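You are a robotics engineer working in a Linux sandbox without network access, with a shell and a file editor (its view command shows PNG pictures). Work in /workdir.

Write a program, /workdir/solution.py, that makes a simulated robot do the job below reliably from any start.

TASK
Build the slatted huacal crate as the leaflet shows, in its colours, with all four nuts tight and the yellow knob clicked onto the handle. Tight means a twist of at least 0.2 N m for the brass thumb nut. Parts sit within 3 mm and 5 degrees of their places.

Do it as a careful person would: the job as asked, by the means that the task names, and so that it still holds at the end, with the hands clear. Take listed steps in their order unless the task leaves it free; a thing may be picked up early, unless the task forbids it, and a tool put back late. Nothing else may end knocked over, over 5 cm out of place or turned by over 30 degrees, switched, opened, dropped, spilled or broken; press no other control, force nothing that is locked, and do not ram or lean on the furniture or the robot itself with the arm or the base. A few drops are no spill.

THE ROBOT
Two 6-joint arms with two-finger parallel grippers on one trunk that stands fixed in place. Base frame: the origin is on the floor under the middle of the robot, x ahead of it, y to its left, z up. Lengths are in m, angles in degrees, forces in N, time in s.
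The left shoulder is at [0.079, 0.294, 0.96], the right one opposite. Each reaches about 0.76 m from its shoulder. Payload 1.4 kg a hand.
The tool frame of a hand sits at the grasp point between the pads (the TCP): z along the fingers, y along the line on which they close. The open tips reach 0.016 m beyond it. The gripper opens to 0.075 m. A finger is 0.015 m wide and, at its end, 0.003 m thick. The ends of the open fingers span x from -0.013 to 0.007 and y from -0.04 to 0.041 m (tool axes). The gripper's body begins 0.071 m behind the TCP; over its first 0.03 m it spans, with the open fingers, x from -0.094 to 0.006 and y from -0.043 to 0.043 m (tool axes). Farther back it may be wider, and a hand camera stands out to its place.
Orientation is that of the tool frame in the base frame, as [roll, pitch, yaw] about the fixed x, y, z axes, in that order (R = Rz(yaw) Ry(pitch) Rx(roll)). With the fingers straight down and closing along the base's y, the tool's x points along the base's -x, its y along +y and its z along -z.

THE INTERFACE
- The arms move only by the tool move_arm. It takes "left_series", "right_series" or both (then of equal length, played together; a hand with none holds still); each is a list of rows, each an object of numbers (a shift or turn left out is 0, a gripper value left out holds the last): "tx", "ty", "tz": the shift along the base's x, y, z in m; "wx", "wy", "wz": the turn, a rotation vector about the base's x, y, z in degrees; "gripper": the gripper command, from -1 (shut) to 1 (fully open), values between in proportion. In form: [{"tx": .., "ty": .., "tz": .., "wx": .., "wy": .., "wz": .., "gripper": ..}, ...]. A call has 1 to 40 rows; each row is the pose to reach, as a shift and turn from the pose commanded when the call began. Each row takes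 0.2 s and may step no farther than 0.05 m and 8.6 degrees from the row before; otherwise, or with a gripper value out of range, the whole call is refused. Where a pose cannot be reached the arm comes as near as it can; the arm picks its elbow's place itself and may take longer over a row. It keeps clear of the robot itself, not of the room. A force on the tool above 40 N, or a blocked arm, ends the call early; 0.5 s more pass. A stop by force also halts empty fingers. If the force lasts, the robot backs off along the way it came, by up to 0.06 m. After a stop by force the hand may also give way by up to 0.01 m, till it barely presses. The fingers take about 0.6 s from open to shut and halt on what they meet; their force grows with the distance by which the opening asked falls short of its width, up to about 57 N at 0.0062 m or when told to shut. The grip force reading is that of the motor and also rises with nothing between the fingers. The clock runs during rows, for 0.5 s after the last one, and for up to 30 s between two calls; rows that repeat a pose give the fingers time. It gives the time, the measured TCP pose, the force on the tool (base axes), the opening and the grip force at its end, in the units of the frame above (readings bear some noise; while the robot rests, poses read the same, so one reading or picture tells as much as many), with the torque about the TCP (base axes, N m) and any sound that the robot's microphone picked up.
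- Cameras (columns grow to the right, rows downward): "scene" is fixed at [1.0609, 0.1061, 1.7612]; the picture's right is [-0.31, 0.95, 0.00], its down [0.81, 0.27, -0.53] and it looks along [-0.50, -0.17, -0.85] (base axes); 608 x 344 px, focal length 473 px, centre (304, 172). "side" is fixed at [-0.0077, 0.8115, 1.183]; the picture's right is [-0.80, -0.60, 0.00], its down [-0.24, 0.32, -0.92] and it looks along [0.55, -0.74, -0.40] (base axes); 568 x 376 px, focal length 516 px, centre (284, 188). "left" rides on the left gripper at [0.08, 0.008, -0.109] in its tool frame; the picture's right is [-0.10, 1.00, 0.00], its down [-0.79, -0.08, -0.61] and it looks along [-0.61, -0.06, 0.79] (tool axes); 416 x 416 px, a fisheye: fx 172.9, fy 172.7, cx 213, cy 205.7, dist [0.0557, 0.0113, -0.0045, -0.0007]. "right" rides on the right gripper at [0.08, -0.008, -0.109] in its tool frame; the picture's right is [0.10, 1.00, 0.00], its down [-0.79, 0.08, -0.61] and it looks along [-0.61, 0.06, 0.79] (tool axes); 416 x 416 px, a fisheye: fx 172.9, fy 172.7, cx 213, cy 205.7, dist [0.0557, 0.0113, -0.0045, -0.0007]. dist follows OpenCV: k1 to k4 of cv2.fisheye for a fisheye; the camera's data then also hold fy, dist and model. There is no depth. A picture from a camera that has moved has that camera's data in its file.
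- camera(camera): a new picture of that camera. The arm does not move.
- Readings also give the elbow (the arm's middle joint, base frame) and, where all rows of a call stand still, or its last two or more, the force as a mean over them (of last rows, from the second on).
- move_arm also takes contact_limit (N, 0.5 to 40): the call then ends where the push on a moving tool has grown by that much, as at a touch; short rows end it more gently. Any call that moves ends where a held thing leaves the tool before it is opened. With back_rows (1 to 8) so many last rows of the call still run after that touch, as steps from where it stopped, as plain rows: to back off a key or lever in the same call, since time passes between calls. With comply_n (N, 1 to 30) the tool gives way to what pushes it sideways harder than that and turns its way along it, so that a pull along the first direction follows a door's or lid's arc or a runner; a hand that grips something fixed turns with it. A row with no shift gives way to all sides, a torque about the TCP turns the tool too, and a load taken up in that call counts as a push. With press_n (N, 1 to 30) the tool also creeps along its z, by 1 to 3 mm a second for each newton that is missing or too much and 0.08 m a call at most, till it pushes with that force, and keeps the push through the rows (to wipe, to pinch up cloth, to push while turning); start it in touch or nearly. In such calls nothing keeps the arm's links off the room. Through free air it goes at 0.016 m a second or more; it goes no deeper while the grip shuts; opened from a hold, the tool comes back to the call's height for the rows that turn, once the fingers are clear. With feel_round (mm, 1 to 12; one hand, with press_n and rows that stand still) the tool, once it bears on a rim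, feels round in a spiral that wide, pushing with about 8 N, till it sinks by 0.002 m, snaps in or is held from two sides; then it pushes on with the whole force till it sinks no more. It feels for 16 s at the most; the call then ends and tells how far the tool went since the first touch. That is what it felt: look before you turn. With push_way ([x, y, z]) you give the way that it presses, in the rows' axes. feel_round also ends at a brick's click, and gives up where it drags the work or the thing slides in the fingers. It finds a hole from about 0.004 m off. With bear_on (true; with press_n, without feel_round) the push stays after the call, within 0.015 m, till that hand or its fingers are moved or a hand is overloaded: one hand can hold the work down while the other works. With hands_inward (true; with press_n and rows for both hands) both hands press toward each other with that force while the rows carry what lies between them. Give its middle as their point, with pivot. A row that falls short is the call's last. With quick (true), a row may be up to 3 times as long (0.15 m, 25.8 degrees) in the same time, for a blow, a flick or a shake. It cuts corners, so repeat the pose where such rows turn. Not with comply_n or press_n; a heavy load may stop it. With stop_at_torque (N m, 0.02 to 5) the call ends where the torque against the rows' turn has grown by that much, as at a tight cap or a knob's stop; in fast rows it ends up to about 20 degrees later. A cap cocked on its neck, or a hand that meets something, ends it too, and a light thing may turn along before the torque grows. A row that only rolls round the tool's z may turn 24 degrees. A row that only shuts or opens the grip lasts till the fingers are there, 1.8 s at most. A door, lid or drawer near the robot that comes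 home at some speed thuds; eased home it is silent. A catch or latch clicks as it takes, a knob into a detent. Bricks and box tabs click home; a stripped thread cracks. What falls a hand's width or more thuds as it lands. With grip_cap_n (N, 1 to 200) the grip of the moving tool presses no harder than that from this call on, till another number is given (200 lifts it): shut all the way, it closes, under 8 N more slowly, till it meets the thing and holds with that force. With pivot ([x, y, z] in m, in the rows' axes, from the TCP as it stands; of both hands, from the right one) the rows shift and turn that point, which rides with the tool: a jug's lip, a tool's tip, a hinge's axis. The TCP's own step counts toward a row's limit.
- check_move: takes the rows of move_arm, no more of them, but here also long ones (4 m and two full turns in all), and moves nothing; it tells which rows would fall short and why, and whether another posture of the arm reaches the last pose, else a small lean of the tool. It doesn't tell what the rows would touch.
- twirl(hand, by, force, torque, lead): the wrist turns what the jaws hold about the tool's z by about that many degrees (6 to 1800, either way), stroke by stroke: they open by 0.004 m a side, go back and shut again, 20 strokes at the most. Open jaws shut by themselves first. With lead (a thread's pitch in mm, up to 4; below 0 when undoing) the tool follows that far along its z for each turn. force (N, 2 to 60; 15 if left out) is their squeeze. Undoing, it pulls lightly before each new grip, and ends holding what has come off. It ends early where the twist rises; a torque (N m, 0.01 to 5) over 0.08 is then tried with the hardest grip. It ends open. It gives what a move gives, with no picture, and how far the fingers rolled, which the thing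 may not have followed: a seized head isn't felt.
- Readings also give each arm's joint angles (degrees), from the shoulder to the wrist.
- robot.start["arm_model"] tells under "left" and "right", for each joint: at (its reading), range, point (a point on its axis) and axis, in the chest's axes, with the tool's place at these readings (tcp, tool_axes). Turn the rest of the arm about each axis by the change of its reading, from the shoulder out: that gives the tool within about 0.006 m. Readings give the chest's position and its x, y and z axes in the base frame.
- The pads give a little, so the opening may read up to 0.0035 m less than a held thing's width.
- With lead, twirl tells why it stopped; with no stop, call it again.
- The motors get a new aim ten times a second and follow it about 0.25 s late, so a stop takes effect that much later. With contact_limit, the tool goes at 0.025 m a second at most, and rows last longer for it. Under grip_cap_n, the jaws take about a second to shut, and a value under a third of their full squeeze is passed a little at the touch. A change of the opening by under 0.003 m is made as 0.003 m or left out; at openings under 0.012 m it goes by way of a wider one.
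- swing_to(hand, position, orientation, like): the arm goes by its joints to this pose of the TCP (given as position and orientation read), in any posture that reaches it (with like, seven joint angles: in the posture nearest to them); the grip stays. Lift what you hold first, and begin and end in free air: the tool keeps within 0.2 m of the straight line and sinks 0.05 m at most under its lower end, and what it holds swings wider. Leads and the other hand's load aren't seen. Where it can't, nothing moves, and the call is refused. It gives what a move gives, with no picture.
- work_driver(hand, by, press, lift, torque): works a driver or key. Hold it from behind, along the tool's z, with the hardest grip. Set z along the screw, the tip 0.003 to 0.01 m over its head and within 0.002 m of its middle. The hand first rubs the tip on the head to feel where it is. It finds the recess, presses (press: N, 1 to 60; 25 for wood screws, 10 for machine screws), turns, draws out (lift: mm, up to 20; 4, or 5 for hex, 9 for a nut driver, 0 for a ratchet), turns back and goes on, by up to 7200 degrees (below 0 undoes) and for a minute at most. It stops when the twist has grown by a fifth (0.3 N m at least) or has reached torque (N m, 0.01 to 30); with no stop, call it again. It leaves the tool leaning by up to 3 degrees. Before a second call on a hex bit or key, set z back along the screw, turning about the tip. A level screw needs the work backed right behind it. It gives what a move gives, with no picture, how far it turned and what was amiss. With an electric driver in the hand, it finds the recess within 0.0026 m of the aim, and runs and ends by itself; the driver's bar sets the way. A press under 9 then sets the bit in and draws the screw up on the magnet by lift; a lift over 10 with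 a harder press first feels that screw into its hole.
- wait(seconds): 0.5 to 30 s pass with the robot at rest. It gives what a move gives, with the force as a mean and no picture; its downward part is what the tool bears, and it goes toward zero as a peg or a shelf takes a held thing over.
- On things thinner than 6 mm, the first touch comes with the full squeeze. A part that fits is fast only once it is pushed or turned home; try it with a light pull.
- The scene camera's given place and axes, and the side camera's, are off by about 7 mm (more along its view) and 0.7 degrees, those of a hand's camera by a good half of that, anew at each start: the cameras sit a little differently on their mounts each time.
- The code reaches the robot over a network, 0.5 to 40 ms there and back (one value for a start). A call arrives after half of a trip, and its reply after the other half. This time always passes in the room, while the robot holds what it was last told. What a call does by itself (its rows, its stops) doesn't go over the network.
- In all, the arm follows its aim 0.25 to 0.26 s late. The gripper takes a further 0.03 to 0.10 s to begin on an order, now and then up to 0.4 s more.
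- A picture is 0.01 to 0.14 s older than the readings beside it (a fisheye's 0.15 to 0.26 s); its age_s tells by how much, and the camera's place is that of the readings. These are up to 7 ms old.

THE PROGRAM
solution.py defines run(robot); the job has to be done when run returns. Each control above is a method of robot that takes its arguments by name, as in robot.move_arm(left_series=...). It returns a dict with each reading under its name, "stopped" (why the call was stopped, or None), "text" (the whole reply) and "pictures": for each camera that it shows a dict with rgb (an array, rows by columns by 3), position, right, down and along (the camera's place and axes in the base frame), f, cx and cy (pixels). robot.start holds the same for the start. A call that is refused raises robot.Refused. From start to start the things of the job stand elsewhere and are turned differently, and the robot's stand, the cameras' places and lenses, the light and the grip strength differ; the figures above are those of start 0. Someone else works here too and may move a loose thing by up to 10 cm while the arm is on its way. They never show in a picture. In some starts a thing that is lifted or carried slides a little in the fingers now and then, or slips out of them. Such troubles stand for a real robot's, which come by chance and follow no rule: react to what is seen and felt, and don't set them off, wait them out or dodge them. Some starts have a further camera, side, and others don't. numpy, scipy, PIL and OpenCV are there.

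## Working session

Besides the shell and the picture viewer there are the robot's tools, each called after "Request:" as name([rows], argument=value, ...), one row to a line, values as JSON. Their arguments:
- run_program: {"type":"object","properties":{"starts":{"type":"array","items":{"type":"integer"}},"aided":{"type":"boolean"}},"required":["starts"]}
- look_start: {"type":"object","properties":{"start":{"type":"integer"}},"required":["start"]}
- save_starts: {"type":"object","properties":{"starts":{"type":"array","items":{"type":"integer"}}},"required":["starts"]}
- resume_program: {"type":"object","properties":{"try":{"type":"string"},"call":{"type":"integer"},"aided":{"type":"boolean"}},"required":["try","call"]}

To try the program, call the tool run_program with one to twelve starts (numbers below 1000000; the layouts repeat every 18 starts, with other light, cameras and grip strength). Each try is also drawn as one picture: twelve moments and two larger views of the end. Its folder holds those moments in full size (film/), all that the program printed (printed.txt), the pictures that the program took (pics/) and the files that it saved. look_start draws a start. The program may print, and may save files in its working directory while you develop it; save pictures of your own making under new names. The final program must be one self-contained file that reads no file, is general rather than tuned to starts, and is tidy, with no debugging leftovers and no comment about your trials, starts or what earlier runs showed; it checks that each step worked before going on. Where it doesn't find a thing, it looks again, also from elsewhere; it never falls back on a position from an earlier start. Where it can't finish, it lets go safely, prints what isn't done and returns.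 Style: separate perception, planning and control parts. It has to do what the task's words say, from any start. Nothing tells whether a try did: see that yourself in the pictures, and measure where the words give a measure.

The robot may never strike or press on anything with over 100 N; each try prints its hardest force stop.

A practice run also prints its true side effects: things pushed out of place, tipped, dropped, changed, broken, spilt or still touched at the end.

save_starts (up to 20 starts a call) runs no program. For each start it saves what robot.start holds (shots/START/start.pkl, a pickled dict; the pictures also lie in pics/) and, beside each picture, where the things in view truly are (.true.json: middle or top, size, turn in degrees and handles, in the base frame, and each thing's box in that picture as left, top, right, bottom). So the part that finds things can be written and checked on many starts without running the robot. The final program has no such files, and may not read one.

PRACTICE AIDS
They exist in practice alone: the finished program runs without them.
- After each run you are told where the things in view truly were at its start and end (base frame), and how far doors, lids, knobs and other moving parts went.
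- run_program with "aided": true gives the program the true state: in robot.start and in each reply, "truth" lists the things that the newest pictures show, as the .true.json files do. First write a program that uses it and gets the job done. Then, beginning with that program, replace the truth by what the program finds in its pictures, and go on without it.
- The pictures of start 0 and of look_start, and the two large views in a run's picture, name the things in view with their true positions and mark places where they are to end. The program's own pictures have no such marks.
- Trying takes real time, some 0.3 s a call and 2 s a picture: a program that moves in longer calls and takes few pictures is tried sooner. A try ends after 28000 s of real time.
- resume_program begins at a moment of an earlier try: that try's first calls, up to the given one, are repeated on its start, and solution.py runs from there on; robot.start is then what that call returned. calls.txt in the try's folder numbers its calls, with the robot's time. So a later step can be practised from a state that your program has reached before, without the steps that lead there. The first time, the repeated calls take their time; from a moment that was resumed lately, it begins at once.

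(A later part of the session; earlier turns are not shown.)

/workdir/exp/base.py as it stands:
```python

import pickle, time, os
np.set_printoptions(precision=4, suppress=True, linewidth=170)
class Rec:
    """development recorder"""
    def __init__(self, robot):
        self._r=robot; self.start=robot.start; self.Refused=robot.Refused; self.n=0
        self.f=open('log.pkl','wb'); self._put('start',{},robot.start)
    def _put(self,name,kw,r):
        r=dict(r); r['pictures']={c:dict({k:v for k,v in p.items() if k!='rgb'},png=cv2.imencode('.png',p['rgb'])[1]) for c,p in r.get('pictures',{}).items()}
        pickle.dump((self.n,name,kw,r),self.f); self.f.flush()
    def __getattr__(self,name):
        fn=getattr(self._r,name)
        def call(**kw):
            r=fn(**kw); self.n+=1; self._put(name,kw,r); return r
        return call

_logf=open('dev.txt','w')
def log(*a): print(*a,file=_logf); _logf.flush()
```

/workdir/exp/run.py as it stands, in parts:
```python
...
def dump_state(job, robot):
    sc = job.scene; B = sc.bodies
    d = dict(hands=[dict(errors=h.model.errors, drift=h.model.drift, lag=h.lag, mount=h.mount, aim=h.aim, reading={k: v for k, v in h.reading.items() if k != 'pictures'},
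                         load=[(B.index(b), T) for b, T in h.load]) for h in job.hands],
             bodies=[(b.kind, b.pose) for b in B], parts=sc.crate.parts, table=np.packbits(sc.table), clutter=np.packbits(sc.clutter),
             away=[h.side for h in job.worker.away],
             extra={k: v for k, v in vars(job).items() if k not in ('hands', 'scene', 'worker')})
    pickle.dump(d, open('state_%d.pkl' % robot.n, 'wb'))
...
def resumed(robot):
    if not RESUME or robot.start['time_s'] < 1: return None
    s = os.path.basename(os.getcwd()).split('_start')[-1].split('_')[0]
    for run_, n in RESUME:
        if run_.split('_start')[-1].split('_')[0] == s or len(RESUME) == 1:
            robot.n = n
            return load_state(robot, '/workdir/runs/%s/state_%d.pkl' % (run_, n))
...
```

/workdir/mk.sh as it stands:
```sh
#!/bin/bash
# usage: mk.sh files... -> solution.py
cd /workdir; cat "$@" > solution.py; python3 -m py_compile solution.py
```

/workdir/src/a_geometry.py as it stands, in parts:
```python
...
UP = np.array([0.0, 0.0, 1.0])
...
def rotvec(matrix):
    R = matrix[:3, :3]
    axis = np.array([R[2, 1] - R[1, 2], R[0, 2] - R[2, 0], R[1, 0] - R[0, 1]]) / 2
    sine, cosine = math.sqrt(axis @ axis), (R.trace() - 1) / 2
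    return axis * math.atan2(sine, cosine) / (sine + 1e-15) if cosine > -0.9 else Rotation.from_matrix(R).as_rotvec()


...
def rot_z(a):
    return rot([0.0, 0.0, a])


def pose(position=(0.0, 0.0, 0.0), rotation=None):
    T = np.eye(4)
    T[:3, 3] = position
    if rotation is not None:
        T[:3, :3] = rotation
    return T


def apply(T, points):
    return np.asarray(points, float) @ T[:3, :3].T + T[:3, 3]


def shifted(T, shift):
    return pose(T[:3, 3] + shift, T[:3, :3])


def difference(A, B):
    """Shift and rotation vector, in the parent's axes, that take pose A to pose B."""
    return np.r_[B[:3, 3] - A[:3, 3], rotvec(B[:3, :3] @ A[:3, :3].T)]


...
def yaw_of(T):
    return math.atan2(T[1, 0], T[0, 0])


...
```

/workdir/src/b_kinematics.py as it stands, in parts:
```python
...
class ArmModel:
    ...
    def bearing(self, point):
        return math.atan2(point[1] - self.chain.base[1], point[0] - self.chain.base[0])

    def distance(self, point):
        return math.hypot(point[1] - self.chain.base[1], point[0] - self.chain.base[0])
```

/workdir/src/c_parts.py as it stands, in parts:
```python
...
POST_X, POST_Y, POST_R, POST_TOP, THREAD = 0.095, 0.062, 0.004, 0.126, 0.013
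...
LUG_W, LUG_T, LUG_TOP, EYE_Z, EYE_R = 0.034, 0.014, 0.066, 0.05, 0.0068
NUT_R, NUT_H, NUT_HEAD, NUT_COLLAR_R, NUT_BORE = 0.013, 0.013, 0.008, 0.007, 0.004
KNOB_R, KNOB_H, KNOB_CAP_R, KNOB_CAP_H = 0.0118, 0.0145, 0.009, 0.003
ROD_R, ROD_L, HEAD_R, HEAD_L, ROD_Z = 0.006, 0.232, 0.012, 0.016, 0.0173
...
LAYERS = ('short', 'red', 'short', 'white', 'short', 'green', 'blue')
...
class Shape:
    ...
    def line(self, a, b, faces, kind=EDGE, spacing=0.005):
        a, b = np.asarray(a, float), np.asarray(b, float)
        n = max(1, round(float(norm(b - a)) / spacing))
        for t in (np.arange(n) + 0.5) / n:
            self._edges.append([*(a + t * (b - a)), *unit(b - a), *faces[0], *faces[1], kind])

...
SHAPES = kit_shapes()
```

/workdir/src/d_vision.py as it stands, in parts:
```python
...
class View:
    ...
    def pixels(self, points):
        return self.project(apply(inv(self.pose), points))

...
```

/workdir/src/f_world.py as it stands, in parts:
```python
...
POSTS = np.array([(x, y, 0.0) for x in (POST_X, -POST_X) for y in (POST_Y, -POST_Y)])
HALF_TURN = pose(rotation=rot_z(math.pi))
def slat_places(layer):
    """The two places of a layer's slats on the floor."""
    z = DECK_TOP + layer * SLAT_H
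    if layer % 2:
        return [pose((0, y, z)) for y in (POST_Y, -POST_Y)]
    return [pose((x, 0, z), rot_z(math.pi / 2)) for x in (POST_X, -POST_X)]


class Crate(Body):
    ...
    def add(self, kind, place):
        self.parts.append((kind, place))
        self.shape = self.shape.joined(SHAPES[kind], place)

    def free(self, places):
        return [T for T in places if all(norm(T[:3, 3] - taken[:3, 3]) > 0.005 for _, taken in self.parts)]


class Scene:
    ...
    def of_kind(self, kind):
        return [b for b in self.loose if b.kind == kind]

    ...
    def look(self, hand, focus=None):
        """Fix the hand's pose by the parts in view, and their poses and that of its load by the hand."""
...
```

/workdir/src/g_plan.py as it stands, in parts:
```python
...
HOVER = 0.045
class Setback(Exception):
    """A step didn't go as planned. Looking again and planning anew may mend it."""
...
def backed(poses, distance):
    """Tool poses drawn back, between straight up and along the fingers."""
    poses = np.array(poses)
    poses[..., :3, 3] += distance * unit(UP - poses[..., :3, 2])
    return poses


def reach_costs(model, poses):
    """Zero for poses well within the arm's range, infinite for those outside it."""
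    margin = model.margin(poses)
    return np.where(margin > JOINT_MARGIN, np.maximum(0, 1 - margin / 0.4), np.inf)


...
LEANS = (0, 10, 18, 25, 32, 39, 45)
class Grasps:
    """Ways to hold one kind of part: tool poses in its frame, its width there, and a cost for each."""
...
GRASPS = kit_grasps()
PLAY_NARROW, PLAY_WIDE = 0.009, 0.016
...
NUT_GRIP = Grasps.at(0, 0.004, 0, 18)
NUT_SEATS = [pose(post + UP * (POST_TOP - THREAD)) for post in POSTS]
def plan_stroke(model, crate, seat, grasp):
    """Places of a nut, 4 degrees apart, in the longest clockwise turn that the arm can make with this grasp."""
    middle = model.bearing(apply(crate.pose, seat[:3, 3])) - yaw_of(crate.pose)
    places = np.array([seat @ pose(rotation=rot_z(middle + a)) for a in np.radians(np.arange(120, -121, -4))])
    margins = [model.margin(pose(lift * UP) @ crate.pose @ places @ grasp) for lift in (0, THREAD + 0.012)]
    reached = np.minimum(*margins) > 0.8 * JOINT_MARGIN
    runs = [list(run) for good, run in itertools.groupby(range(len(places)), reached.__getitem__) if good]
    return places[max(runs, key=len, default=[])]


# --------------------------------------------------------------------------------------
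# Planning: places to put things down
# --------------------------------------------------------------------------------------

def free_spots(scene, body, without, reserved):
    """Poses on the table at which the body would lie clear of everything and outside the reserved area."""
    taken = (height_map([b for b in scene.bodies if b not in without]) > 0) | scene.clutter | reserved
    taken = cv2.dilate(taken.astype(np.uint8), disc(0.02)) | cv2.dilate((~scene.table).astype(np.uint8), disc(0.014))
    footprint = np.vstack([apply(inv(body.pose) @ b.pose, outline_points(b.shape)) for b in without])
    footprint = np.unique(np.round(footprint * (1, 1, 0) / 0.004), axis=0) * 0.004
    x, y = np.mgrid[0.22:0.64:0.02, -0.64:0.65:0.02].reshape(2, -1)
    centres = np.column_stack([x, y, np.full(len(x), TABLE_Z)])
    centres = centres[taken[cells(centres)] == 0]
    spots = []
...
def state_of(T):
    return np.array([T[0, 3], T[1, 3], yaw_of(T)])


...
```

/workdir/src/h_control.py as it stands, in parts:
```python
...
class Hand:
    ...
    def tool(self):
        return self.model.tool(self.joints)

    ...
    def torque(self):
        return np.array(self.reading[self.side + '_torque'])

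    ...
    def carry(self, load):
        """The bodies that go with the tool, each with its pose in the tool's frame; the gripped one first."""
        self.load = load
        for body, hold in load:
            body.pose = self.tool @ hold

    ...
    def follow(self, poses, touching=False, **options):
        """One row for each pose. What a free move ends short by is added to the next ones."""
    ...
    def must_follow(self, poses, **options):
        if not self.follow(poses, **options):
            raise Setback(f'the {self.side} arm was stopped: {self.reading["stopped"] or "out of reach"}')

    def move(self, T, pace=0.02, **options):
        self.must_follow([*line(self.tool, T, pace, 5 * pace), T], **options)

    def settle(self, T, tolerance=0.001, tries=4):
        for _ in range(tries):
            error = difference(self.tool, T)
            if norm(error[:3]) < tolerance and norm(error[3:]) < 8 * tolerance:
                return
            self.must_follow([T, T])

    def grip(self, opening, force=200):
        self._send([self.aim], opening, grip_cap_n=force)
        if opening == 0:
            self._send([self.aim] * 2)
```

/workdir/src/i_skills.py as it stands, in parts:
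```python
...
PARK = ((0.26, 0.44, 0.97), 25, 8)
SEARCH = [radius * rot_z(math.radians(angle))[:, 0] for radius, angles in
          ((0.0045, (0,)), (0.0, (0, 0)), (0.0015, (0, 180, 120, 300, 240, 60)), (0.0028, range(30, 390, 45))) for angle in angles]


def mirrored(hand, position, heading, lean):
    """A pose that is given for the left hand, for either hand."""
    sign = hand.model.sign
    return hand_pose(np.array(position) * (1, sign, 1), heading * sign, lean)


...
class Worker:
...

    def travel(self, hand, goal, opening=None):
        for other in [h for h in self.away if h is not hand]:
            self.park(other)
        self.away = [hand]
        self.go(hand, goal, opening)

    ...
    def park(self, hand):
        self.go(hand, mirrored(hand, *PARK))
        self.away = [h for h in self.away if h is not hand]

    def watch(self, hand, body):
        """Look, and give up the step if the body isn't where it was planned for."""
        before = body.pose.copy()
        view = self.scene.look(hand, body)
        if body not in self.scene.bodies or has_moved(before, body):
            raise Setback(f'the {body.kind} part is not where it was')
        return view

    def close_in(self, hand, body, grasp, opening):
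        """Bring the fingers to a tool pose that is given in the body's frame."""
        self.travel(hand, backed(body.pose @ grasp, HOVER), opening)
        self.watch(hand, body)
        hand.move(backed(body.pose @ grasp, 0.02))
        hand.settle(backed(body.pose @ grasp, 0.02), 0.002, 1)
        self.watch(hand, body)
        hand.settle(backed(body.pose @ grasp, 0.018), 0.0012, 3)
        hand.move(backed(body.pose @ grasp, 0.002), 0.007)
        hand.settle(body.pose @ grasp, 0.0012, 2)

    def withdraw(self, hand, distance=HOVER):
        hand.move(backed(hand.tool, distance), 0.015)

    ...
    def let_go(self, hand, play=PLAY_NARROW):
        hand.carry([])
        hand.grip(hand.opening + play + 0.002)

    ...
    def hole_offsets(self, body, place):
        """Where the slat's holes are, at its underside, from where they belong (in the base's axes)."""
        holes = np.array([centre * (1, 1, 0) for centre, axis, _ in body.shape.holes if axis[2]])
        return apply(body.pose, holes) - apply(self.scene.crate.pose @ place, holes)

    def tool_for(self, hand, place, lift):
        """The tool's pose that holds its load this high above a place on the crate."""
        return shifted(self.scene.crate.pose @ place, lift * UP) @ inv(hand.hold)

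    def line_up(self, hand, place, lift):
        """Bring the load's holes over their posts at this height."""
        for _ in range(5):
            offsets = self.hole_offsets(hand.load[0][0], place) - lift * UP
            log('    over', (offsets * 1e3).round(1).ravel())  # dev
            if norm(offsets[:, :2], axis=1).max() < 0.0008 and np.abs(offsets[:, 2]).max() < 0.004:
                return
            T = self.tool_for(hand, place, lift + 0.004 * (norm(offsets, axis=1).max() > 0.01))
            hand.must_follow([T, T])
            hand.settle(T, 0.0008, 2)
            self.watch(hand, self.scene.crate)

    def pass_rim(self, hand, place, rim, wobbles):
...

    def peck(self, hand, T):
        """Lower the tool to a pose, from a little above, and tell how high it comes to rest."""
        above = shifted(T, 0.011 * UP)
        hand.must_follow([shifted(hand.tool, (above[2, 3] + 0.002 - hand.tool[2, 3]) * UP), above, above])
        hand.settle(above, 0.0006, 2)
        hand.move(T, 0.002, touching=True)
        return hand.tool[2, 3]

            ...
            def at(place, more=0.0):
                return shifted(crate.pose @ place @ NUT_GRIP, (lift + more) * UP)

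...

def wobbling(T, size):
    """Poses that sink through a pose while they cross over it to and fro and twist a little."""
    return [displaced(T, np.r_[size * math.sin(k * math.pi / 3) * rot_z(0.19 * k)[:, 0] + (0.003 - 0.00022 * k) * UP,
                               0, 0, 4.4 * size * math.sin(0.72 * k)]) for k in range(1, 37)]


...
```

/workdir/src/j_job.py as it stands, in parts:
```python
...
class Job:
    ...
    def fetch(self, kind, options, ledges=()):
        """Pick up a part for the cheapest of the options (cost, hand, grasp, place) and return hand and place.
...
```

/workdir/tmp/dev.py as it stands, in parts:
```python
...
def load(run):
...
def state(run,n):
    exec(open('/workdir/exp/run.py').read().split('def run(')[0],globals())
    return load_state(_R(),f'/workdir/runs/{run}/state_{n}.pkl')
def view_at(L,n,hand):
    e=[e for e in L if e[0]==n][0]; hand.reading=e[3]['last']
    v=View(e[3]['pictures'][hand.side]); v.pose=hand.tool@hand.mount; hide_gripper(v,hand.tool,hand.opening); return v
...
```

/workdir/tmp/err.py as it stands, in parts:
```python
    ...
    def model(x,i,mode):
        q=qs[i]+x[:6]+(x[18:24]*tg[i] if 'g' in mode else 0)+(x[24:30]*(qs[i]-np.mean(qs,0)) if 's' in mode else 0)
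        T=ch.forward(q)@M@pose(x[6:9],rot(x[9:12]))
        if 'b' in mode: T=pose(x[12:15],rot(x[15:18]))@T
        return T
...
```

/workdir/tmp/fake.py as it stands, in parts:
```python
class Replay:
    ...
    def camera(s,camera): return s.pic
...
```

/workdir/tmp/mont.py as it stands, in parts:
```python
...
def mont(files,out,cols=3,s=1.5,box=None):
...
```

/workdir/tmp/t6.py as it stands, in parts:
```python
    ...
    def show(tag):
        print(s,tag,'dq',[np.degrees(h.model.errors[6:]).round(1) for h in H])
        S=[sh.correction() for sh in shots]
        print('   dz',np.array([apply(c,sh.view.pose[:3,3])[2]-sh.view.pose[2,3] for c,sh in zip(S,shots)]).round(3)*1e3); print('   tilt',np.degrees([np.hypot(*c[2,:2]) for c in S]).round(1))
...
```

View /workdir/tmp/a.png

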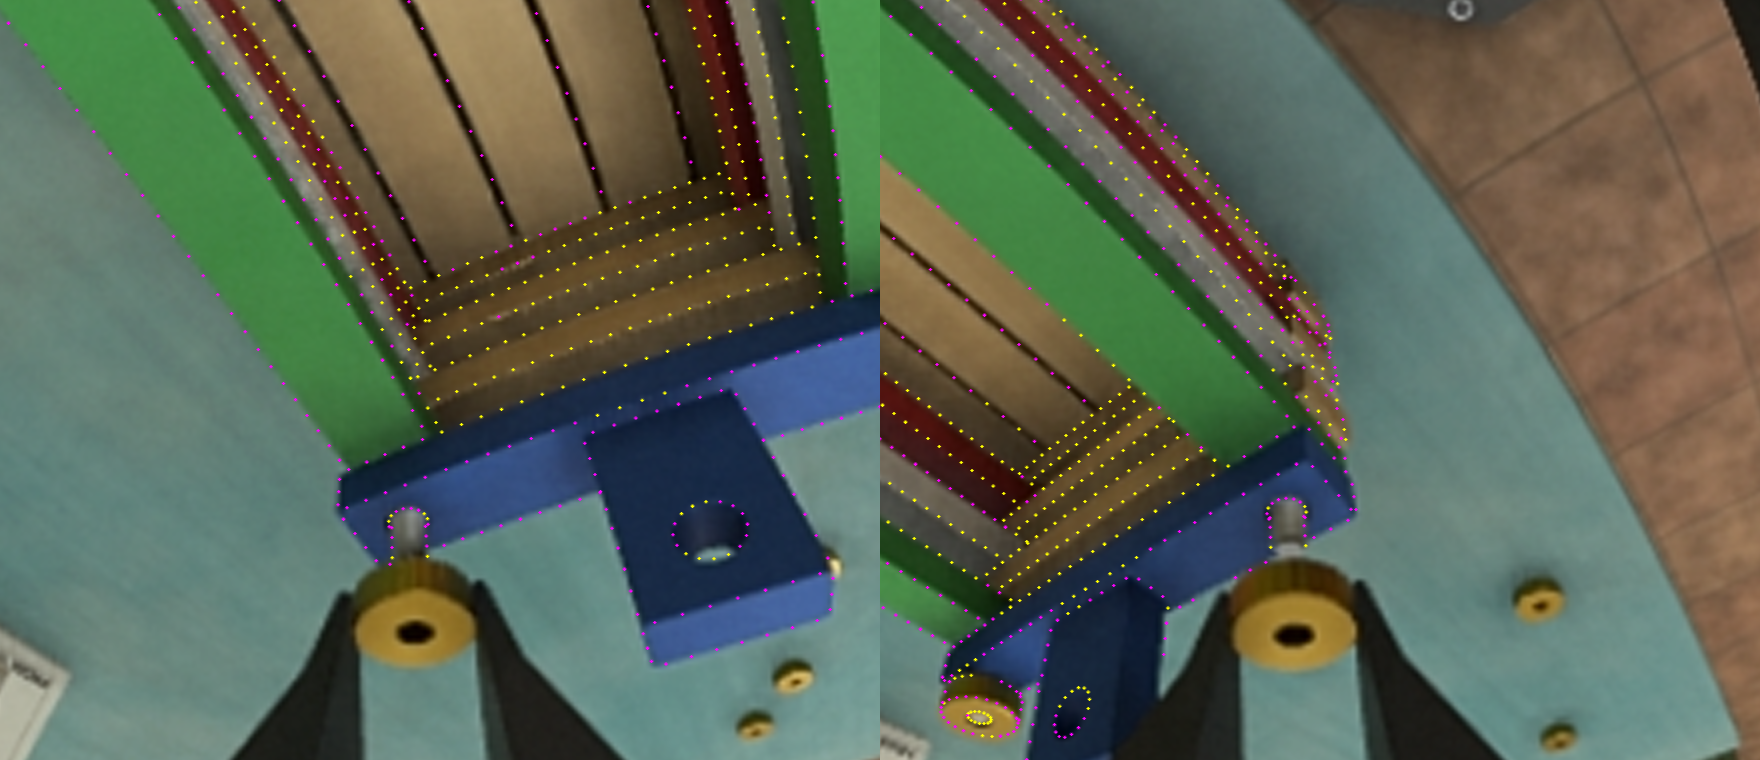

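```bash
cd /workdir; cat > exp/e10.py <<'E'
def run(robot):
    global RESUME
    RESUME=[('016_start9',751)]
    robot=Rec(robot); job=resumed(robot); sc=job.scene; W=job.worker; left,right=job.hands; crate=sc.crate
    h=left; body=h.load[0][0]
    P=apply(crate.pose,POSTS); post=max(range(4),key=lambda i:P[i,0]+P[i,1])
    place=pose(POSTS[post]+UP*(POST_TOP-THREAD),rot_z(yaw_of(body.pose)-yaw_of(crate.pose)))
    Rb=rot_z(h.model.bearing(P[post])); rng=np.random.default_rng(1); out=[]
    off=lambda: ((W.hole_offsets(body,place)[0]-THREAD*UP)@Rb*1e3).round(1)
    for k in range(44):
        d=Rb@np.r_[rng.uniform(-2.2,2.2,2)*1e-3,0]
        T=shifted(W.tool_for(h,place,THREAD+.005),d)
        h.must_follow([shifted(h.tool,(T[2,3]+.002-h.tool[2,3])*UP),T,T]); h.settle(T,.0006,1)
        a=off(); q=h.joints; sc.look(h,crate); b=off(); n=robot.n
        h.move(shifted(h.tool,-.011*UP),.002,touching=True); c=off()
        log('P',n,'read',a,'seen',b,'end',c,'SUNK' if c[2]<0 else ''); out.append((n,a,b,c,q,h.joints))
    pickle.dump(out,open('pecks.pkl','wb'))
E
./mk.sh src/[a-j]_*.py exp/base.py exp/run.py exp/e10.py
```

```text
(no output)
```

Request:
resume_program(try="016_start9", call=751, aided=true)

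```text
start 9: the program ran to its end; ended at 1135 s after 175 calls; force stops 0; side effects: hu nut1 is still touched; picture: runs/019_start9/film.png
truly, at the start (base frame, m): huacal floor middle [0.537, -0.002, 0.803], turned 43.0 degrees; short slat middle [0.549, -0.172, 0.747], turned -2.0 degrees; short slat middle [0.554, -0.23, 0.747], turned -2.0 degrees; red slat middle [0.584, 0.317, 0.747], turned 4.0 degrees; red slat middle [0.529, 0.166, 0.747], turned -3.0 degrees; short slat middle [0.557, -0.28, 0.747], turned -3.0 degrees; short slat middle [0.537, -0.329, 0.747], turned 5.0 degrees; white slat middle [0.515, 0.218, 0.747], turned 0.0 degrees; white slat middle [0.545, 0.419, 0.747], turned 5.0 degrees; short slat middle [0.659, -0.413, 0.747], turned -176.0 degrees; short slat middle [0.478, -0.403, 0.747], turned -15.0 degrees; green slat middle [0.572, 0.52, 0.747], turned 162.0 degrees; green slat middle [0.537, 0.265, 0.747], turned 2.0 degrees; blue handle end middle [0.413, -0.257, 0.773], turned -105.0 degrees; blue handle end middle [0.346, -0.216, 0.773], turned 98.0 degrees; wooden handle rod middle [0.356, 0.092, 0.758], turned -172.0 degrees
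truly, at the end (base frame, m): huacal floor middle [0.371, -0.015, 0.803], turned 85.0 degrees; short slat middle [0.362, -0.11, 0.791], turned -5.0 degrees; short slat middle [0.381, 0.079, 0.791], turned -5.0 degrees; red slat middle [0.433, -0.02, 0.777], turned -95.0 degrees; red slat middle [0.31, -0.01, 0.777], turned -95.0 degrees; short slat middle [0.362, -0.109, 0.763], turned -5.0 degrees; short slat middle [0.363, -0.11, 0.819], turned -5.0 degrees; white slat middle [0.309, -0.009, 0.805], turned -95.0 degrees; white slat middle [0.433, -0.021, 0.805], turned -95.0 degrees; short slat middle [0.38, 0.08, 0.819], turned 175.0 degrees; short slat middle [0.38, 0.08, 0.763], turned -5.0 degrees; green slat middle [0.432, -0.021, 0.833], turned 85.0 degrees; green slat middle [0.31, -0.01, 0.833], turned -95.0 degrees; blue handle end middle [0.362, -0.108, 0.873], turned -5.0 degrees; blue handle end middle [0.38, 0.079, 0.873], turned 175.0 degrees; wooden handle rod middle [0.297, -0.312, 0.758], turned 0.0 degrees
```

```bash
cd /workdir; grep "^P" runs/019_start9/dev.txt | cut -c1-190 | tail -100
```

```text
P 754 read [0.5 1.6 3.8] seen [0.3 0.3 3.5] end [0.1 0.1 1.8] 
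P 758 read [-1.9  2.1  5.8] seen [-1.9  1.3  5.7] end [-2.5  1.4  2.1] 
P 762 read [-0.9  0.2  7.3] seen [-1.   1.6  7.9] end [-0.6  2.1  2.8] 
P 766 read [ 2.6 -0.4  4.7] seen [2.8 0.3 4.4] end [1.9 0.2 2.6] 
P 770 read [ 0.1 -2.5  5.3] seen [ 0.2 -2.7  5.5] end [ 1.  -3.2 -2.4] SUNK
P 774 read [ 2.2 -0.   5.7] seen [ 2.  -1.9  5.6] end [ 3.2 -0.9  2.4] 
P 778 read [-0.5  1.1  3.9] seen [-0.6  1.2  3.4] end [-0.7  1.2  1.8] 
P 782 read [0.  0.2 8.6] seen [-0.2  1.1  9.3] end [0.6 1.  2.9] 
P 786 read [-2.   0.4  5.9] seen [-2.   1.1  5.4] end [-2.4  0.8  2.1] 
P 790 read [-1.3 -1.4  6. ] seen [-1.3 -1.3  6.3] end [-1.5 -1.4  2.6] 
P 794 read [ 1.5 -1.2  4.9] seen [ 1.4 -1.7  5.1] end [ 1.9 -1.9  2.2] 
P 798 read [-0.6  1.5  3.3] seen [-0.6  0.1  2.9] end [-0.3 -0.1  2.3] 
P 802 read [2.5 1.5 6.6] seen [2.5 2.  6.9] end [5.2 1.9 2.4] 
P 806 read [ 1.  -0.6  4.8] seen [1.1 1.  4.8] end [0.7 1.  2.3] 
P 810 read [-2.6  3.   4. ] seen [-2.6  1.   3.6] end [-2.5 -0.2  2.3] 
P 814 read [ 0.1 -1.8  6.8] seen [-0.1  0.1  7.7] end [ 1.  -1.2  3. ] 
P 818 read [1.6 0.2 3.7] seen [ 2.2 -1.2  2.9] end [ 2.5 -1.1  2.1] 
P 822 read [-0.1  1.8  5.5] seen [-0.3  1.2  6. ] end [1.1 1.8 2.6] 
P 826 read [-2.3 -0.4  3. ] seen [-2.1  1.4  3. ] end [-1.5  2.3  2.5] 
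P 830 read [ 0.8 -2.4  8.2] seen [ 0.3 -2.2  8.3] end [-0.2 -2.  -1. ] SUNK
P 834 read [1.7 2.  5.9] seen [1.3 0.4 5.3] end [1.4 0.6 2. ] 
P 838 read [ 0.  -0.4  4.3] seen [0.1 0.5 4.4] end [1.3 0.2 2.1] 
P 842 read [1.4 0.1 6.1] seen [1.3 0.4 6.5] end [2.  0.2 2.5] 
P 846 read [-0.2  0.8  3.8] seen [-0.3  0.4  3.4] end [0.1 0.8 1.8] 
P 850 read [-1.1  1.2  4.6] seen [-0.9  0.   4.7] end [ 0.7 -0.5  2.4] 
P 854 read [2.  0.5 7.7] seen [2.  0.2 7.9] end [1.9 0.1 2.4] 
P 858 read [-1.4  1.5  3. ] seen [-1.3  1.4  2.8] end [-0.8  1.1  2.3] 
P 862 read [-1.6 -2.   4.3] seen [-1.9 -0.   4.2] end [-1.9 -0.   2.2] 
P 866 read [1.4 1.5 7.1] seen [1.6 0.  7.6] end [ 3.  -0.2  2.7] 
P 870 read [ 1.9 -0.4  3.7] seen [ 1.9 -0.1  3.4] end [2.3 0.3 2. ] 
P 874 read [-1.2 -1.5  4.4] seen [-1.4 -0.   3.8] end [-1.1  0.   1.8] 
P 878 read [0.3 0.8 5.9] seen [ 0.3 -0.4  6.5] end [ 1.3 -0.6  2.4] 
P 882 read [ 1.6 -0.6  5.8] seen [ 1.7 -0.4  6.2] end [2.7 0.  2.7] 
P 886 read [-1.1  0.5  3.4] seen [-1.2 -0.4  2.8] end [-1.1 -0.4  2.1] 
P 890 read [0.6 1.3 4.7] seen [0.6 1.  5.2] end [2.6 1.  2.8] 
P 894 read [-1.   0.7  3.9] seen [-1.   1.   3.7] end [-0.1  0.3  2.3] 
P 898 read [ 2.2 -0.4  6.9] seen [2.4 0.9 6.6] end [4.1 1.3 2. ] 
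P 902 read [-0.7 -1.8  2.7] seen [-1.  -1.1  2.9] end [-0.3 -2.1 -2.8] SUNK
P 906 read [1.9 0.4 7. ] seen [ 1.3 -3.   7. ] end [ 1.6 -2.9  2.8] 
P 910 read [1.8 2.5 6.8] seen [1.9 2.7 6.9] end [3.3 2.5 2.9] 
P 914 read [ 1.4 -1.3  7.9] seen [1.6 0.9 8.4] end [2.7 0.7 3. ] 
P 918 read [ 1.3 -0.9  4.5] seen [ 1.1 -0.8  4.4] end [ 1.6 -1.3  2.7] 
P 921 read [ 1.5 -2.4  5.1] seen [ 1.4 -2.5  5.2] end [ 2.2 -2.5  2.8] 
P 925 read [ 1.5 -1.7  6. ] seen [ 1.7 -2.6  5.8] end [ 3.7 -3.   2.8] 
```

```bash
cd /workdir; python3 - <<'E'
p='src/h_control.py'; s=open(p).read()
s=s.replace('''    def grip(self,''','''    def approach(self, T, tolerance=0.0007):
        """Come to a pose always from the same side: the first joint has play that its reading doesn't show."""
        aside = 0.005 * rot_z(self.model.bearing(T[:3, 3]))[:, 1]
        for _ in range(2):
            self.must_follow([shifted(T, k * aside) for k in (1, 1, 0.5, 0.2, 0, 0)])
            if norm(difference(self.tool, T)[:2]) < tolerance:
                return

    def grip(self,''')
open(p,'w').write(s)

p='src/i_skills.py'; s=open(p).read()
s=s.replace('''            hand.must_follow([T, T])
            hand.settle(T, 0.0008, 2)
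            self.watch(hand, self.scene.crate)
''','''            hand.approach(T)
            self.watch(hand, self.scene.crate)
''')
a=s.index('    def peck('); b=s.index('def wobbling(')
s=s[:a]+'''    def peck(self, hand, place, offset):
        """Lower the nut onto its post's end, and tell how far above that end its underside seems to be."""
        T = shifted(self.tool_for(hand, place, THREAD + 0.005), offset)
        hand.must_follow([shifted(hand.tool, (T[2, 3] + 0.001 - hand.tool[2, 3]) * UP)], touching=True)
        hand.approach(T)
        hand.move(shifted(T, -0.013 * UP), 0.002, touching=True)
        log('    peck', (offset[:2] * 1e3).round(1), (self.hole_offsets(hand.load[0][0], place)[0] * 1e3).round(1), hand.force)  # dev
        return self.hole_offsets(hand.load[0][0], place)[0, 2] - THREAD

    def find_post(self, hand, place):
        """A first touch beside the bore tells how low the nut hangs; then try here and there till it sinks."""
        crate, body = self.scene.crate, hand.load[0][0]
        for _ in range(3):
            self.watch(hand, crate)
            self.line_up(hand, place, THREAD + 0.006)
            axes = body.pose[:3, :3]
            height = self.peck(hand, place, axes @ (0, 0.005, 0))
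            if abs(height) < 0.0045:
                hand.carry([(body, hand.hold @ pose(-height * UP))])
            hand.move(shifted(hand.tool, 0.008 * UP), 0.004)
            hand.approach(self.tool_for(hand, place, THREAD + 0.006))
            self.watch(hand, crate)
            for offset in SEARCH:
                if self.peck(hand, place, axes @ offset) < -0.003:
                    return
            hand.move(shifted(hand.tool, 0.012 * UP), 0.004)
        raise Setback('a nut would not go on its post')

    def start_nut(self, hand, seat):
        """Set the held nut on a post and give it a first turn."""
        body = hand.load[0][0]
        places = plan_stroke(hand.model, self.scene.crate, seat, inv(hand.hold))[3:]
        log('nut', hand.side, seat[:3, 3], len(places), 't', hand.reading['time_s'])  # dev
        self.travel(hand, self.tool_for(hand, places[0], THREAD + 0.018))
        self.find_post(hand, places[0])
        hand.must_follow([self.tool_for(hand, place, THREAD - 0.01) for place in places[::2]], touching=True)
        log('    turned', (self.hole_offsets(body, seat)[0] * 1e3).round(1), hand.force, hand.torque)  # dev
        hand.move(shifted(hand.tool, 0.001 * UP), touching=True)
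        self.let_go(hand)
        self.withdraw(hand, 0.025)
        self.scene.loose.remove(body)
        self.scene.crate.add('nut', shifted(seat, NUT_TRAVEL * UP))

    def stroke(self, hand, seat, places, pace, force, torque):
        """Take the nut anew and turn it through these places; the angle turned, and whether the torque stopped it."""
        crate = self.scene.crate
        self.watch(hand, crate)
        hand.settle(crate.pose @ places[0] @ NUT_GRIP, 0.0012, 2)
        hand.grip(0, force)
        if abs(hand.opening - 2 * NUT_R) > 0.004:
            self.let_go(hand)
            raise Setback('a nut is not where it should be')
        start, way = hand.tool, [shifted(crate.pose @ place @ NUT_GRIP, -0.001 * UP) for place in places]
        free = hand.follow([T for A, B in zip(way, way[1:]) for T in line(A, B, 1, pace)], touching=True, stop_at_torque=torque)
        turned = (yaw_of(start) - yaw_of(hand.tool) + 0.3) % (2 * math.pi) - 0.3
        log('    stroke', round(math.degrees(turned)), 'w', hand.opening, hand.force, hand.torque, (hand.reading['stopped'] or '')[:60], (state_of(crate.pose) * (1e3, 1e3, 57.3)).round(1), hand.reading['time_s'], [l for l in hand.reading['text'].split('\\n') if 'sound' in l])  # dev
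        stiff = 'torque' in (hand.reading['stopped'] or '') or hand.torque[2] > torque + 0.03
        self.let_go(hand)
        return turned, stiff

    def turn_back(self, hand, places):
        """With the fingers open round the nut, go back to the first of its places."""
        way = self.scene.crate.pose @ places @ NUT_GRIP
        now = np.argmin([norm(rotvec(inv(hand.tool) @ T)) for T in way])
        hand.must_follow([*way[now::-5], way[0], way[0]], quick=True)

    def reach_nut(self, hand, place, beside=None):
        crate = self.scene.crate
        self.close_in(hand, crate, place @ NUT_GRIP, 2 * NUT_R + PLAY_NARROW + 0.002, 0.03, beside)

    def run_down(self, hand, seat):
        """Turn a nut down its thread till it bears."""
        crate, lift = self.scene.crate, NUT_TRAVEL
        log('run down', hand.side, seat[:3, 3])  # dev
        self.reach_nut(hand, shifted(plan_stroke(hand.model, crate, seat, NUT_GRIP)[0], lift * UP))
        for _ in range(24):
            places = pose(lift * UP) @ plan_stroke(hand.model, crate, seat, NUT_GRIP)
            self.turn_back(hand, places)
            turned, stiff = self.stroke(hand, seat, places[::2], 0.15, 20, 0.12)
            lift = max(0.0, lift - PITCH * turned / (2 * math.pi))
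            if stiff:
                break
        self.withdraw(hand, 0.025)
        log('    lift', lift)  # dev
        crate.take_off(shifted(seat, NUT_TRAVEL * UP))
        crate.add('nut', seat)

    def tighten(self, hand, seat, helper, torque=0.36):
        """Tighten a nut that bears, while the other hand holds the crate."""
        places = plan_stroke(hand.model, self.scene.crate, seat, NUT_GRIP)
        places = places[len(places) // 2 - 6:][:13]
        log('tighten', hand.side, seat[:3, 3])  # dev
        self.reach_nut(hand, places[0], helper)
        for _ in range(3):
            _, stiff = self.stroke(hand, seat, places, 0.03, 200, torque)
            if stiff:
                break
            self.turn_back(hand, places)
        self.withdraw(hand, 0.03)
        return stiff

    def hold_crate(self, hand):
        """Take the nearer lug and bear down on it a little."""
        self.close_in(hand, self.scene.crate, plan_lug_grasp(hand, self.scene), LUG_W + PLAY_WIDE)
        hand.grip(0)
        log('hold', hand.side, hand.opening)  # dev
        hand.move(shifted(hand.tool, -0.008 * UP), 0.004, touching=True)

    def release_crate(self, hand):
        hand.move(shifted(hand.tool, 0.001 * UP), 0.004, touching=True)
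        self.let_go(hand, PLAY_WIDE)
        self.withdraw(hand)


'''+s[b:]
a=s.index('SEARCH = ['); b=s.index('\n\n\ndef mirrored')
s=s[:a]+'''SEARCH = [radius * rot_z(math.radians(angle))[:, 0] for radius, angles in
          ((0.0, (0,)), (0.0013, (0, 180, 120, 300, 240, 60)), (0.0026, (0, 180, 45, 225, 135, 315))) for angle in angles]'''+s[b:]
s=s.replace('''    def travel(self, hand, goal, opening=None):
        for other in [h for h in self.away if h is not hand]:
            self.park(other)
        self.away = [hand]
''','''    def travel(self, hand, goal, opening=None, beside=None):
        """The other hand gets out of the way first, unless the two are to work beside each other."""
        for other in [h for h in self.away if h not in (hand, beside)]:
            self.park(other)
        self.away = [h for h in self.hands if h in (hand, beside)]
''')
s=s.replace('''    def close_in(self, hand, body, grasp, opening):
        """Bring the fingers to a tool pose that is given in the body's frame."""
        self.travel(hand, backed(body.pose @ grasp, HOVER), opening)
''','''    def close_in(self, hand, body, grasp, opening, hover=HOVER, beside=None):
        """Bring the fingers to a tool pose that is given in the body's frame."""
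        self.travel(hand, backed(body.pose @ grasp, hover), opening, beside)
''')
open(p,'w').write(s)

p='src/c_parts.py'; s=open(p).read()
s=s.replace("KNOB_R, KNOB_H,","PITCH, NUT_TRAVEL = 0.00125, 0.0075\nKNOB_R, KNOB_H,",1)
open(p,'w').write(s)

p='src/f_world.py'; s=open(p).read()
s=s.replace('''    def free(self, places):''','''    def take_off(self, place):
        kept = [part for part in self.parts if norm(part[1][:3, 3] - place[:3, 3]) > 0.001]
        self.parts, self.shape = [], SHAPES['floor']
        for part in kept:
            self.add(*part)

    def free(self, places):''')
open(p,'w').write(s)

p='src/g_plan.py'; s=open(p).read()
s=s.replace('''    return places[max(runs, key=len, default=[])]
''','''    return places[max(runs, key=len, default=[])]


LUG_GRIPS = [place @ turn @ Grasps.at(0, LUG_TOP - 0.02, 90, lean)
             for place in slat_places(len(LAYERS) - 1) for turn in (np.eye(4), HALF_TURN) for lean in (18, 25, 32)]


def plan_lug_grasp(hand, scene):
    """A tool pose, in the crate's frame, that takes the nearer lug from outside."""
    poses = scene.crate.pose @ np.array(LUG_GRIPS)
    costs = np.maximum(reach_costs(hand.model, poses), reach_costs(hand.model, backed(poses, HOVER)))
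    costs += [10 * hand.model.distance(T[:3, 3]) + T[2, 0] for T in backed(poses, HOVER)]
    if not np.isfinite(costs.min()):
        raise Setback('the crate is out of reach')
    return LUG_GRIPS[costs.argmin()]
''')
open(p,'w').write(s)
E
cat > exp/e9.py <<'E'
def run(robot):
    global RESUME
    RESUME=[('011_start9',729),('011_start0',728)]
    robot=Rec(robot); job=resumed(robot); sc=job.scene; W=job.worker; left,right=job.hands; crate=sc.crate
    g=GRASPS['nut']; todo=list(NUT_SEATS)
    own=lambda seat:max(job.hands,key=lambda h:len(plan_stroke(h.model,crate,seat,NUT_GRIP))-100*h.model.distance(apply(crate.pose,seat[:3,3])))
    while todo:
        options=[]
        for h in job.hands:
            for i,seat in enumerate(todo):
                for j,lean in enumerate(LEANS):
                    n=len(plan_stroke(h.model,crate,seat,g.poses[j])) if 18<=lean<=39 else 0
                    if n>=22: options+=[(20/n,h,k,i) for k in range(j,len(g.costs),len(LEANS))]
        got=job.fetch('nut',options)
        if not got: continue
        h,i=got; seat=todo.pop(i); W.start_nut(h,seat); dump_state(job,robot); log('state',robot.n)
        W.run_down(own(seat),seat)
    dump_state(job,robot); log('state',robot.n)
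    for h,o in ((left,right),(right,left)):
        W.hold_crate(o); seats=[s for s in NUT_SEATS if own(s) is h]
        for seat in seats+seats[:1]: log(W.tighten(h,seat,o))
        W.release_crate(o); sc.look(o,crate)
    dump_state(job,robot); log('state',robot.n); robot.camera(camera='scene')
E
./mk.sh src/[a-j]_*.py exp/base.py exp/run.py exp/e9.py
```

```text
(no output)
```

Request:
resume_program(try="011_start9", call=729, aided=true)

```text
start 9: the program crashed; ended at 1610 s after 435 calls; force stops 0; side effects: none; picture: runs/020_start9/film.png
truly, at the start (base frame, m): huacal floor middle [0.537, -0.002, 0.803], turned 43.0 degrees; short slat middle [0.549, -0.172, 0.747], turned -2.0 degrees; short slat middle [0.554, -0.23, 0.747], turned -2.0 degrees; red slat middle [0.584, 0.317, 0.747], turned 4.0 degrees; red slat middle [0.529, 0.166, 0.747], turned -3.0 degrees; short slat middle [0.557, -0.28, 0.747], turned -3.0 degrees; short slat middle [0.537, -0.329, 0.747], turned 5.0 degrees; white slat middle [0.515, 0.218, 0.747], turned 0.0 degrees; white slat middle [0.545, 0.419, 0.747], turned 5.0 degrees; short slat middle [0.659, -0.413, 0.747], turned -176.0 degrees; short slat middle [0.478, -0.403, 0.747], turned -15.0 degrees; green slat middle [0.572, 0.52, 0.747], turned 162.0 degrees; green slat middle [0.537, 0.265, 0.747], turned 2.0 degrees; blue handle end middle [0.413, -0.257, 0.773], turned -105.0 degrees; blue handle end middle [0.346, -0.216, 0.773], turned 98.0 degrees; wooden handle rod middle [0.356, 0.092, 0.758], turned -172.0 degrees
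truly, at the end (base frame, m): huacal floor middle [0.37, -0.017, 0.803], turned 87.0 degrees; short slat middle [0.364, -0.112, 0.791], turned -3.0 degrees; short slat middle [0.377, 0.078, 0.791], turned -3.0 degrees; red slat middle [0.433, -0.02, 0.777], turned -93.0 degrees; red slat middle [0.309, -0.014, 0.777], turned -93.0 degrees; short slat middle [0.364, -0.111, 0.763], turned -3.0 degrees; short slat middle [0.365, -0.112, 0.819], turned -3.0 degrees; white slat middle [0.308, -0.012, 0.805], turned -93.0 degrees; white slat middle [0.433, -0.021, 0.805], turned -94.0 degrees; short slat middle [0.375, 0.079, 0.819], turned 177.0 degrees; short slat middle [0.376, 0.079, 0.763], turned -3.0 degrees; green slat middle [0.431, -0.021, 0.833], turned 87.0 degrees; green slat middle [0.309, -0.013, 0.833], turned -93.0 degrees; blue handle end middle [0.365, -0.111, 0.873], turned -3.0 degrees; blue handle end middle [0.377, 0.078, 0.873], turned 176.0 degrees; wooden handle rod middle [0.297, -0.312, 0.758], turned 0.0 degrees
Traceback (most recent call last):
  File "solution.py", line 2184, in run
    h,i=got; seat=todo.pop(i); W.start_nut(h,seat); dump_state(job,robot); log('state',robot.n)
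                               ~~~~~~~~~~~^^^^^^^^
  File "solution.py", line 1881, in start_nut
    self.withdraw(hand, 0.025)
    ~~~~~~~~~~~~~^^^^^^^^^^^^^
  File "solution.py", line 1719, in withdraw
    hand.move(backed(hand.tool, distance), 0.015)
    ~~~~~~~~~^^^^^^^^^^^^^^^^^^^^^^^^^^^^^^^^^^^^
  File "solution.py", line 1627, in move
    self.must_follow([*line(self.tool, T, pace, 5 * pace), T], **options)
    ~~~~~~~~~~~~~~~~^^^^^^^^^^^^^^^^^^^^^^^^^^^^^^^^^^^^^^^^^^^^^^^^^^^^^
  File "solution.py", line 1624, in must_follow
    raise Setback(f'the {self.side} arm was stopped: {self.reading["stopped"] or "out of reach"}')
<run_path>.Setback: the left arm was stopped: out of reach
```

```bash
cd /workdir; grep -v "look\|load\|over\|stroke 2[01]" runs/020_start9/dev.txt | cut -c1-170 | tail -100
```

```text
pick left nut [0.4   0.299 0.74 ] grasp 0.0 18.0 True t 803.2
    at [0.3 0.3 0.3]
    width 0.0257 0.026
nut left [ 0.095 -0.062  0.113] 53 t 939.8
    peck [-4.5  2.2] [-4.1  2.7 15.3] [ 0.1 -0.2  3.9]
    peck [0. 0.] [-0.7  0.4 13.8] [ 0.8 -0.9  5. ]
    peck [0.6 1.2] [ 0.8  1.3 13.5] [0.5 0.8 5.3]
    peck [-0.6 -1.2] [-1.2 -1.1 13.7] [1.1 0.2 4. ]
    peck [-1.3 -0.1] [-0.  -1.3  9. ] [1.1 0.2 0.3]
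    turned [-0.8 -0.8  8.2] [-2.2  1.5  0.2] [ 0.11 -0.02  0.06]
state 777
run down left [ 0.095 -0.062  0.113]
    stroke 3 w 0.0246 [-2.9  1.9 -1. ] [-0.08 -0.11 -0.03] stopped in row 2 (left hand): the torque grew by the amount  [369.8  -8.   86. ] 1154.7 []
    lift 0.0007439027080791726
pick left nut [0.335 0.417 0.74 ] grasp 0.0 18.0 True t 1156.7
    at [-0.4  0.7 -0.3]
    width 0.0257 0.026
nut left [0.095 0.062 0.113] 52 t 1171.4
    peck [-4.2  2.7] [-4.4  2.4 13.6] [-1.   1.4  4.2]
    peck [0. 0.] [-0.7 -0.6  8.5] [-0.3  0.7  2.8]
    turned [-1.5  0.4  7. ] [-2.2  2.2  0.2] [-0.32 -0.3   0.  ]
state 907
run down left [0.095 0.062 0.113]
    stroke 5 w 0.0257 [-1.2 -0.3 -0.3] [-0.05 -0.06 -0.02] stopped in row 3 (left hand): the torque grew by the amount  [371.8  -9.4  86.2] 1356.8 []
    lift 0.0007588252306864662
pick left nut [0.367 0.475 0.74 ] grasp 0.0 18.0 True t 1358.8
    at [ 0.8 -0.2  0.6]
    width 0.0242 0.026
nut left [-0.095  0.062  0.113] 48 t 1372.3
    peck [-2.4  4.4] [-2.1  3.1 17.7] [0.4 0.  5.4]
    peck [0. 0.] [-0.6 -0.3 17.6] [-0.4  0.9  4.1]
    peck [1.1 0.6] [ 0.9 -0.2 17.6] [ 0.8 -0.9  5.7]
    peck [-1.1 -0.6] [-0.3 -1.  17.4] [0.9 0.  4.7]
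    peck [-1.1  0.7] [-1.1 -0.2 17.5] [-0.3 -0.2  6.2]
    peck [ 1.1 -0.7] [ 1.4 -0.7 17.4] [-0.7  0.7  2.9]
    peck [-0.  -1.3] [ 0.3 -0.9 17.4] [ 0.2 -0.3  5.4]
    peck [0.  1.3] [ 0.7  0.7 17.3] [ 0.3 -0.7  6. ]
    peck [2.3 1.3] [ 2.1  1.4 17.7] [ 0.  -0.9  6.4]
    peck [-2.3 -1.3] [-1.6 -1.7 17.5] [-0.1  0.1  6.8]
    peck [0.7 2.5] [ 0.7  2.  17.5] [ 0.3 -0.4  6.2]
    peck [-0.7 -2.5] [ 0.1 -2.1 17.5] [ 0.4 -0.7  7.6]
    peck [-2.5  0.7] [-1.3 -0.4 17.4] [ 0.6 -0.3  5.1]
    peck [ 2.5 -0.7] [ 1.5 -0.7 17.5] [ 0.7 -1.8  6.4]
    peck [-2.4  4.4] [-1.9  3.2 17.1] [ 0.3 -1.5  5.4]
    peck [0. 0.] [-0.3  0.3 13.8] [ 0.7 -1.2  4.4]
    peck [1.1 0.6] [ 0.8  1.5 13.9] [ 0.7 -0.2  3. ]
    peck [-1.1 -0.6] [-1.6 -0.6 13.9] [ 1.2 -0.1  4.1]
    peck [-1.1  0.7] [-1.3  0.7 13.8] [-0.4 -0.7  4.5]
    peck [ 1.1 -0.7] [ 1.3  0.  13.8] [ 0.9 -1.7  4.7]
    peck [-0.  -1.3] [ 0.7 -0.9 13.3] [0.1 0.4 4.1]
    peck [0.  1.3] [ 0.2  0.7 13.5] [-0.2  0.   3.9]
    peck [2.3 1.3] [ 2.   1.8 13.4] [ 0.6 -0.7  3.8]
    peck [-2.3 -1.3] [-2.6 -1.2 13.6] [-0.2  0.5  3.7]
    peck [0.7 2.5] [-0.   2.7 13.7] [0.5 0.  3.2]
    peck [-0.7 -2.5] [-1.1 -2.6 13.8] [ 0.3 -1.6  4.6]
    peck [-2.5  0.7] [-2.8  0.8 13.7] [0.6 0.  2.7]
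    peck [ 2.5 -0.7] [ 1.6 -0.  13.8] [ 0.7 -1.8  4.6]
    peck [-2.4  4.4] [-1.9  3.2 13.3] [ 2.  -1.9  4.6]
    peck [0. 0.] [-0.9 -0.7  8.2] [ 0.  -0.6  1.9]
    turned [-0.9  0.3  6.8] [-3.1  4.  -1.4] [-0.07 -0.16  0.03]
```

```bash
cd /workdir; cat > tmp/n3.py <<'E'
exec(open('/workdir/tmp/dev.py').read())
import re
for run in ('011_start9','011_start0','020_start9'):
    ns=sorted(int(re.findall(r'state_(\d+)',f)[0]) for f in glob.glob(f'/workdir/runs/{run}/state_*.pkl'))
    for n in ns[::3] if len(ns)>5 else ns:
        d=pickle.load(open(f'/workdir/runs/{run}/state_{n}.pkl','rb')); p=np.array([.4,0,.85])
        print(run,n,*[((apply(h['drift'],p)-p)*1e3).round(1).tolist()+[round(math.degrees(norm(rotvec(h['drift']))),2)] for h in d['hands']],'lag',(d['hands'][0]['lag'][:3]*1e3).round(1))
ims=[]
for run in ('011_start9','011_start0'):
    L=load(run); ns=sorted(int(re.findall(r'state_(\d+)',f)[0]) for f in glob.glob(f'/workdir/runs/{run}/state_*.pkl'))
    best={'tip':[], 'knob':[]}
    for a,b in zip(ns,ns[1:]):
        job=state(run,a); rod=job.scene.of_kind('rod')[0]; pts={'tip':apply(rod.pose,(ROD_L/2-.006,0,ROD_Z)),'knob':job.scene.of_kind('knob')[0].position+.008*UP}
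        for e in L:
            if a<e[0]<=b and e[1]=='camera':
                h=job.hands[e[2]['camera']=='right']; h.reading=e[3]['last']; C=h.tool@h.mount
                for k,p in pts.items():
                    c=apply(inv(C),p)
                    if c[2]>0.5*norm(c) and c[1]<0.2*c[2]: best[k].append((norm(c),e[0],a,h.side,p))
    for k in best:
        for d,n,a,side,p in sorted(best[k],key=lambda o:o[0])[:6:2]:
            h=state(run,a).hands[side=='right']; v=view_at(L,n,h); u=v.pixels(p); r=int(6/d)
            im=cv2.getRectSubPix(np.clip(v.rgb[...,::-1],0,255).astype(np.uint8),(2*r,2*r),tuple(map(float,u))); ims.append(cv2.resize(im,(300,300),interpolation=cv2.INTER_CUBIC))
mont(ims,'/workdir/tmp/a.png',6,1)
E
python3 tmp/n3.py
```

```text
011_start9 28 [0.0, 0.0, 0.0, 0.0] [0.0, 0.0, 0.0, 0.0] lag [-1.5 -0.1  0. ]
011_start9 90 [2.4, -1.0, -2.1, 0.47] [0.4, -1.0, -0.2, 0.29] lag [-0.5 -1.5  0.3]
011_start9 137 [0.5, -2.2, -0.8, 0.2] [0.4, -1.0, -0.2, 0.29] lag [-1.3  1.4  1.8]
011_start9 277 [1.9, 0.7, -0.8, 0.39] [0.2, 0.5, -2.3, 0.29] lag [ 0.5 -0.9  2.8]
011_start9 398 [-0.2, 0.3, -1.7, 0.5] [-0.6, -0.9, -1.6, 0.36] lag [-1.4 -0.1  1.8]
011_start9 518 [1.8, 0.2, -3.1, 0.35] [0.1, 0.9, -0.6, 0.07] lag [-0.6 -0.4  0.7]
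011_start9 643 [-1.2, 1.5, -1.3, 0.53] [-0.3, -1.1, -2.5, 0.54] lag [ 0.4 -0.2  3.6]
011_start0 28 [0.0, 0.0, 0.0, 0.0] [0.0, 0.0, 0.0, 0.0] lag [-1.3 -0.1  0.6]
011_start0 90 [0.1, -0.4, 1.4, 0.55] [1.0, -2.2, -1.2, 0.15] lag [1.6 0.4 2. ]
011_start0 137 [1.3, -0.8, -1.8, 0.27] [1.3, -0.9, -0.8, 0.17] lag [-1.3 -0.5  1.2]
011_start0 251 [1.6, -2.1, -1.4, 0.35] [-0.7, 0.9, -3.2, 0.41] lag [1.2 0.  4.8]
011_start0 361 [1.6, 0.1, -0.9, 0.59] [-0.4, -1.6, -2.7, 0.65] lag [-1.  -1.2  2.4]
011_start0 535 [1.0, 0.4, 0.1, 0.92] [-2.2, -0.5, -2.4, 0.67] lag [-2.   0.4  1. ]
011_start0 661 [-1.6, -0.1, -1.4, 0.46] [-1.1, 0.3, -0.7, 0.34] lag [-0.4  0.4  3.5]
020_start9 777 [1.9, -0.9, -0.0, 0.59] [-0.6, 0.1, -0.5, 0.18] lag [ 0.8 -0.6  1.2]
020_start9 907 [2.2, -1.3, 1.1, 0.67] [-0.6, 0.1, -0.5, 0.18] lag [-0.6  0.6 -1.4]
```

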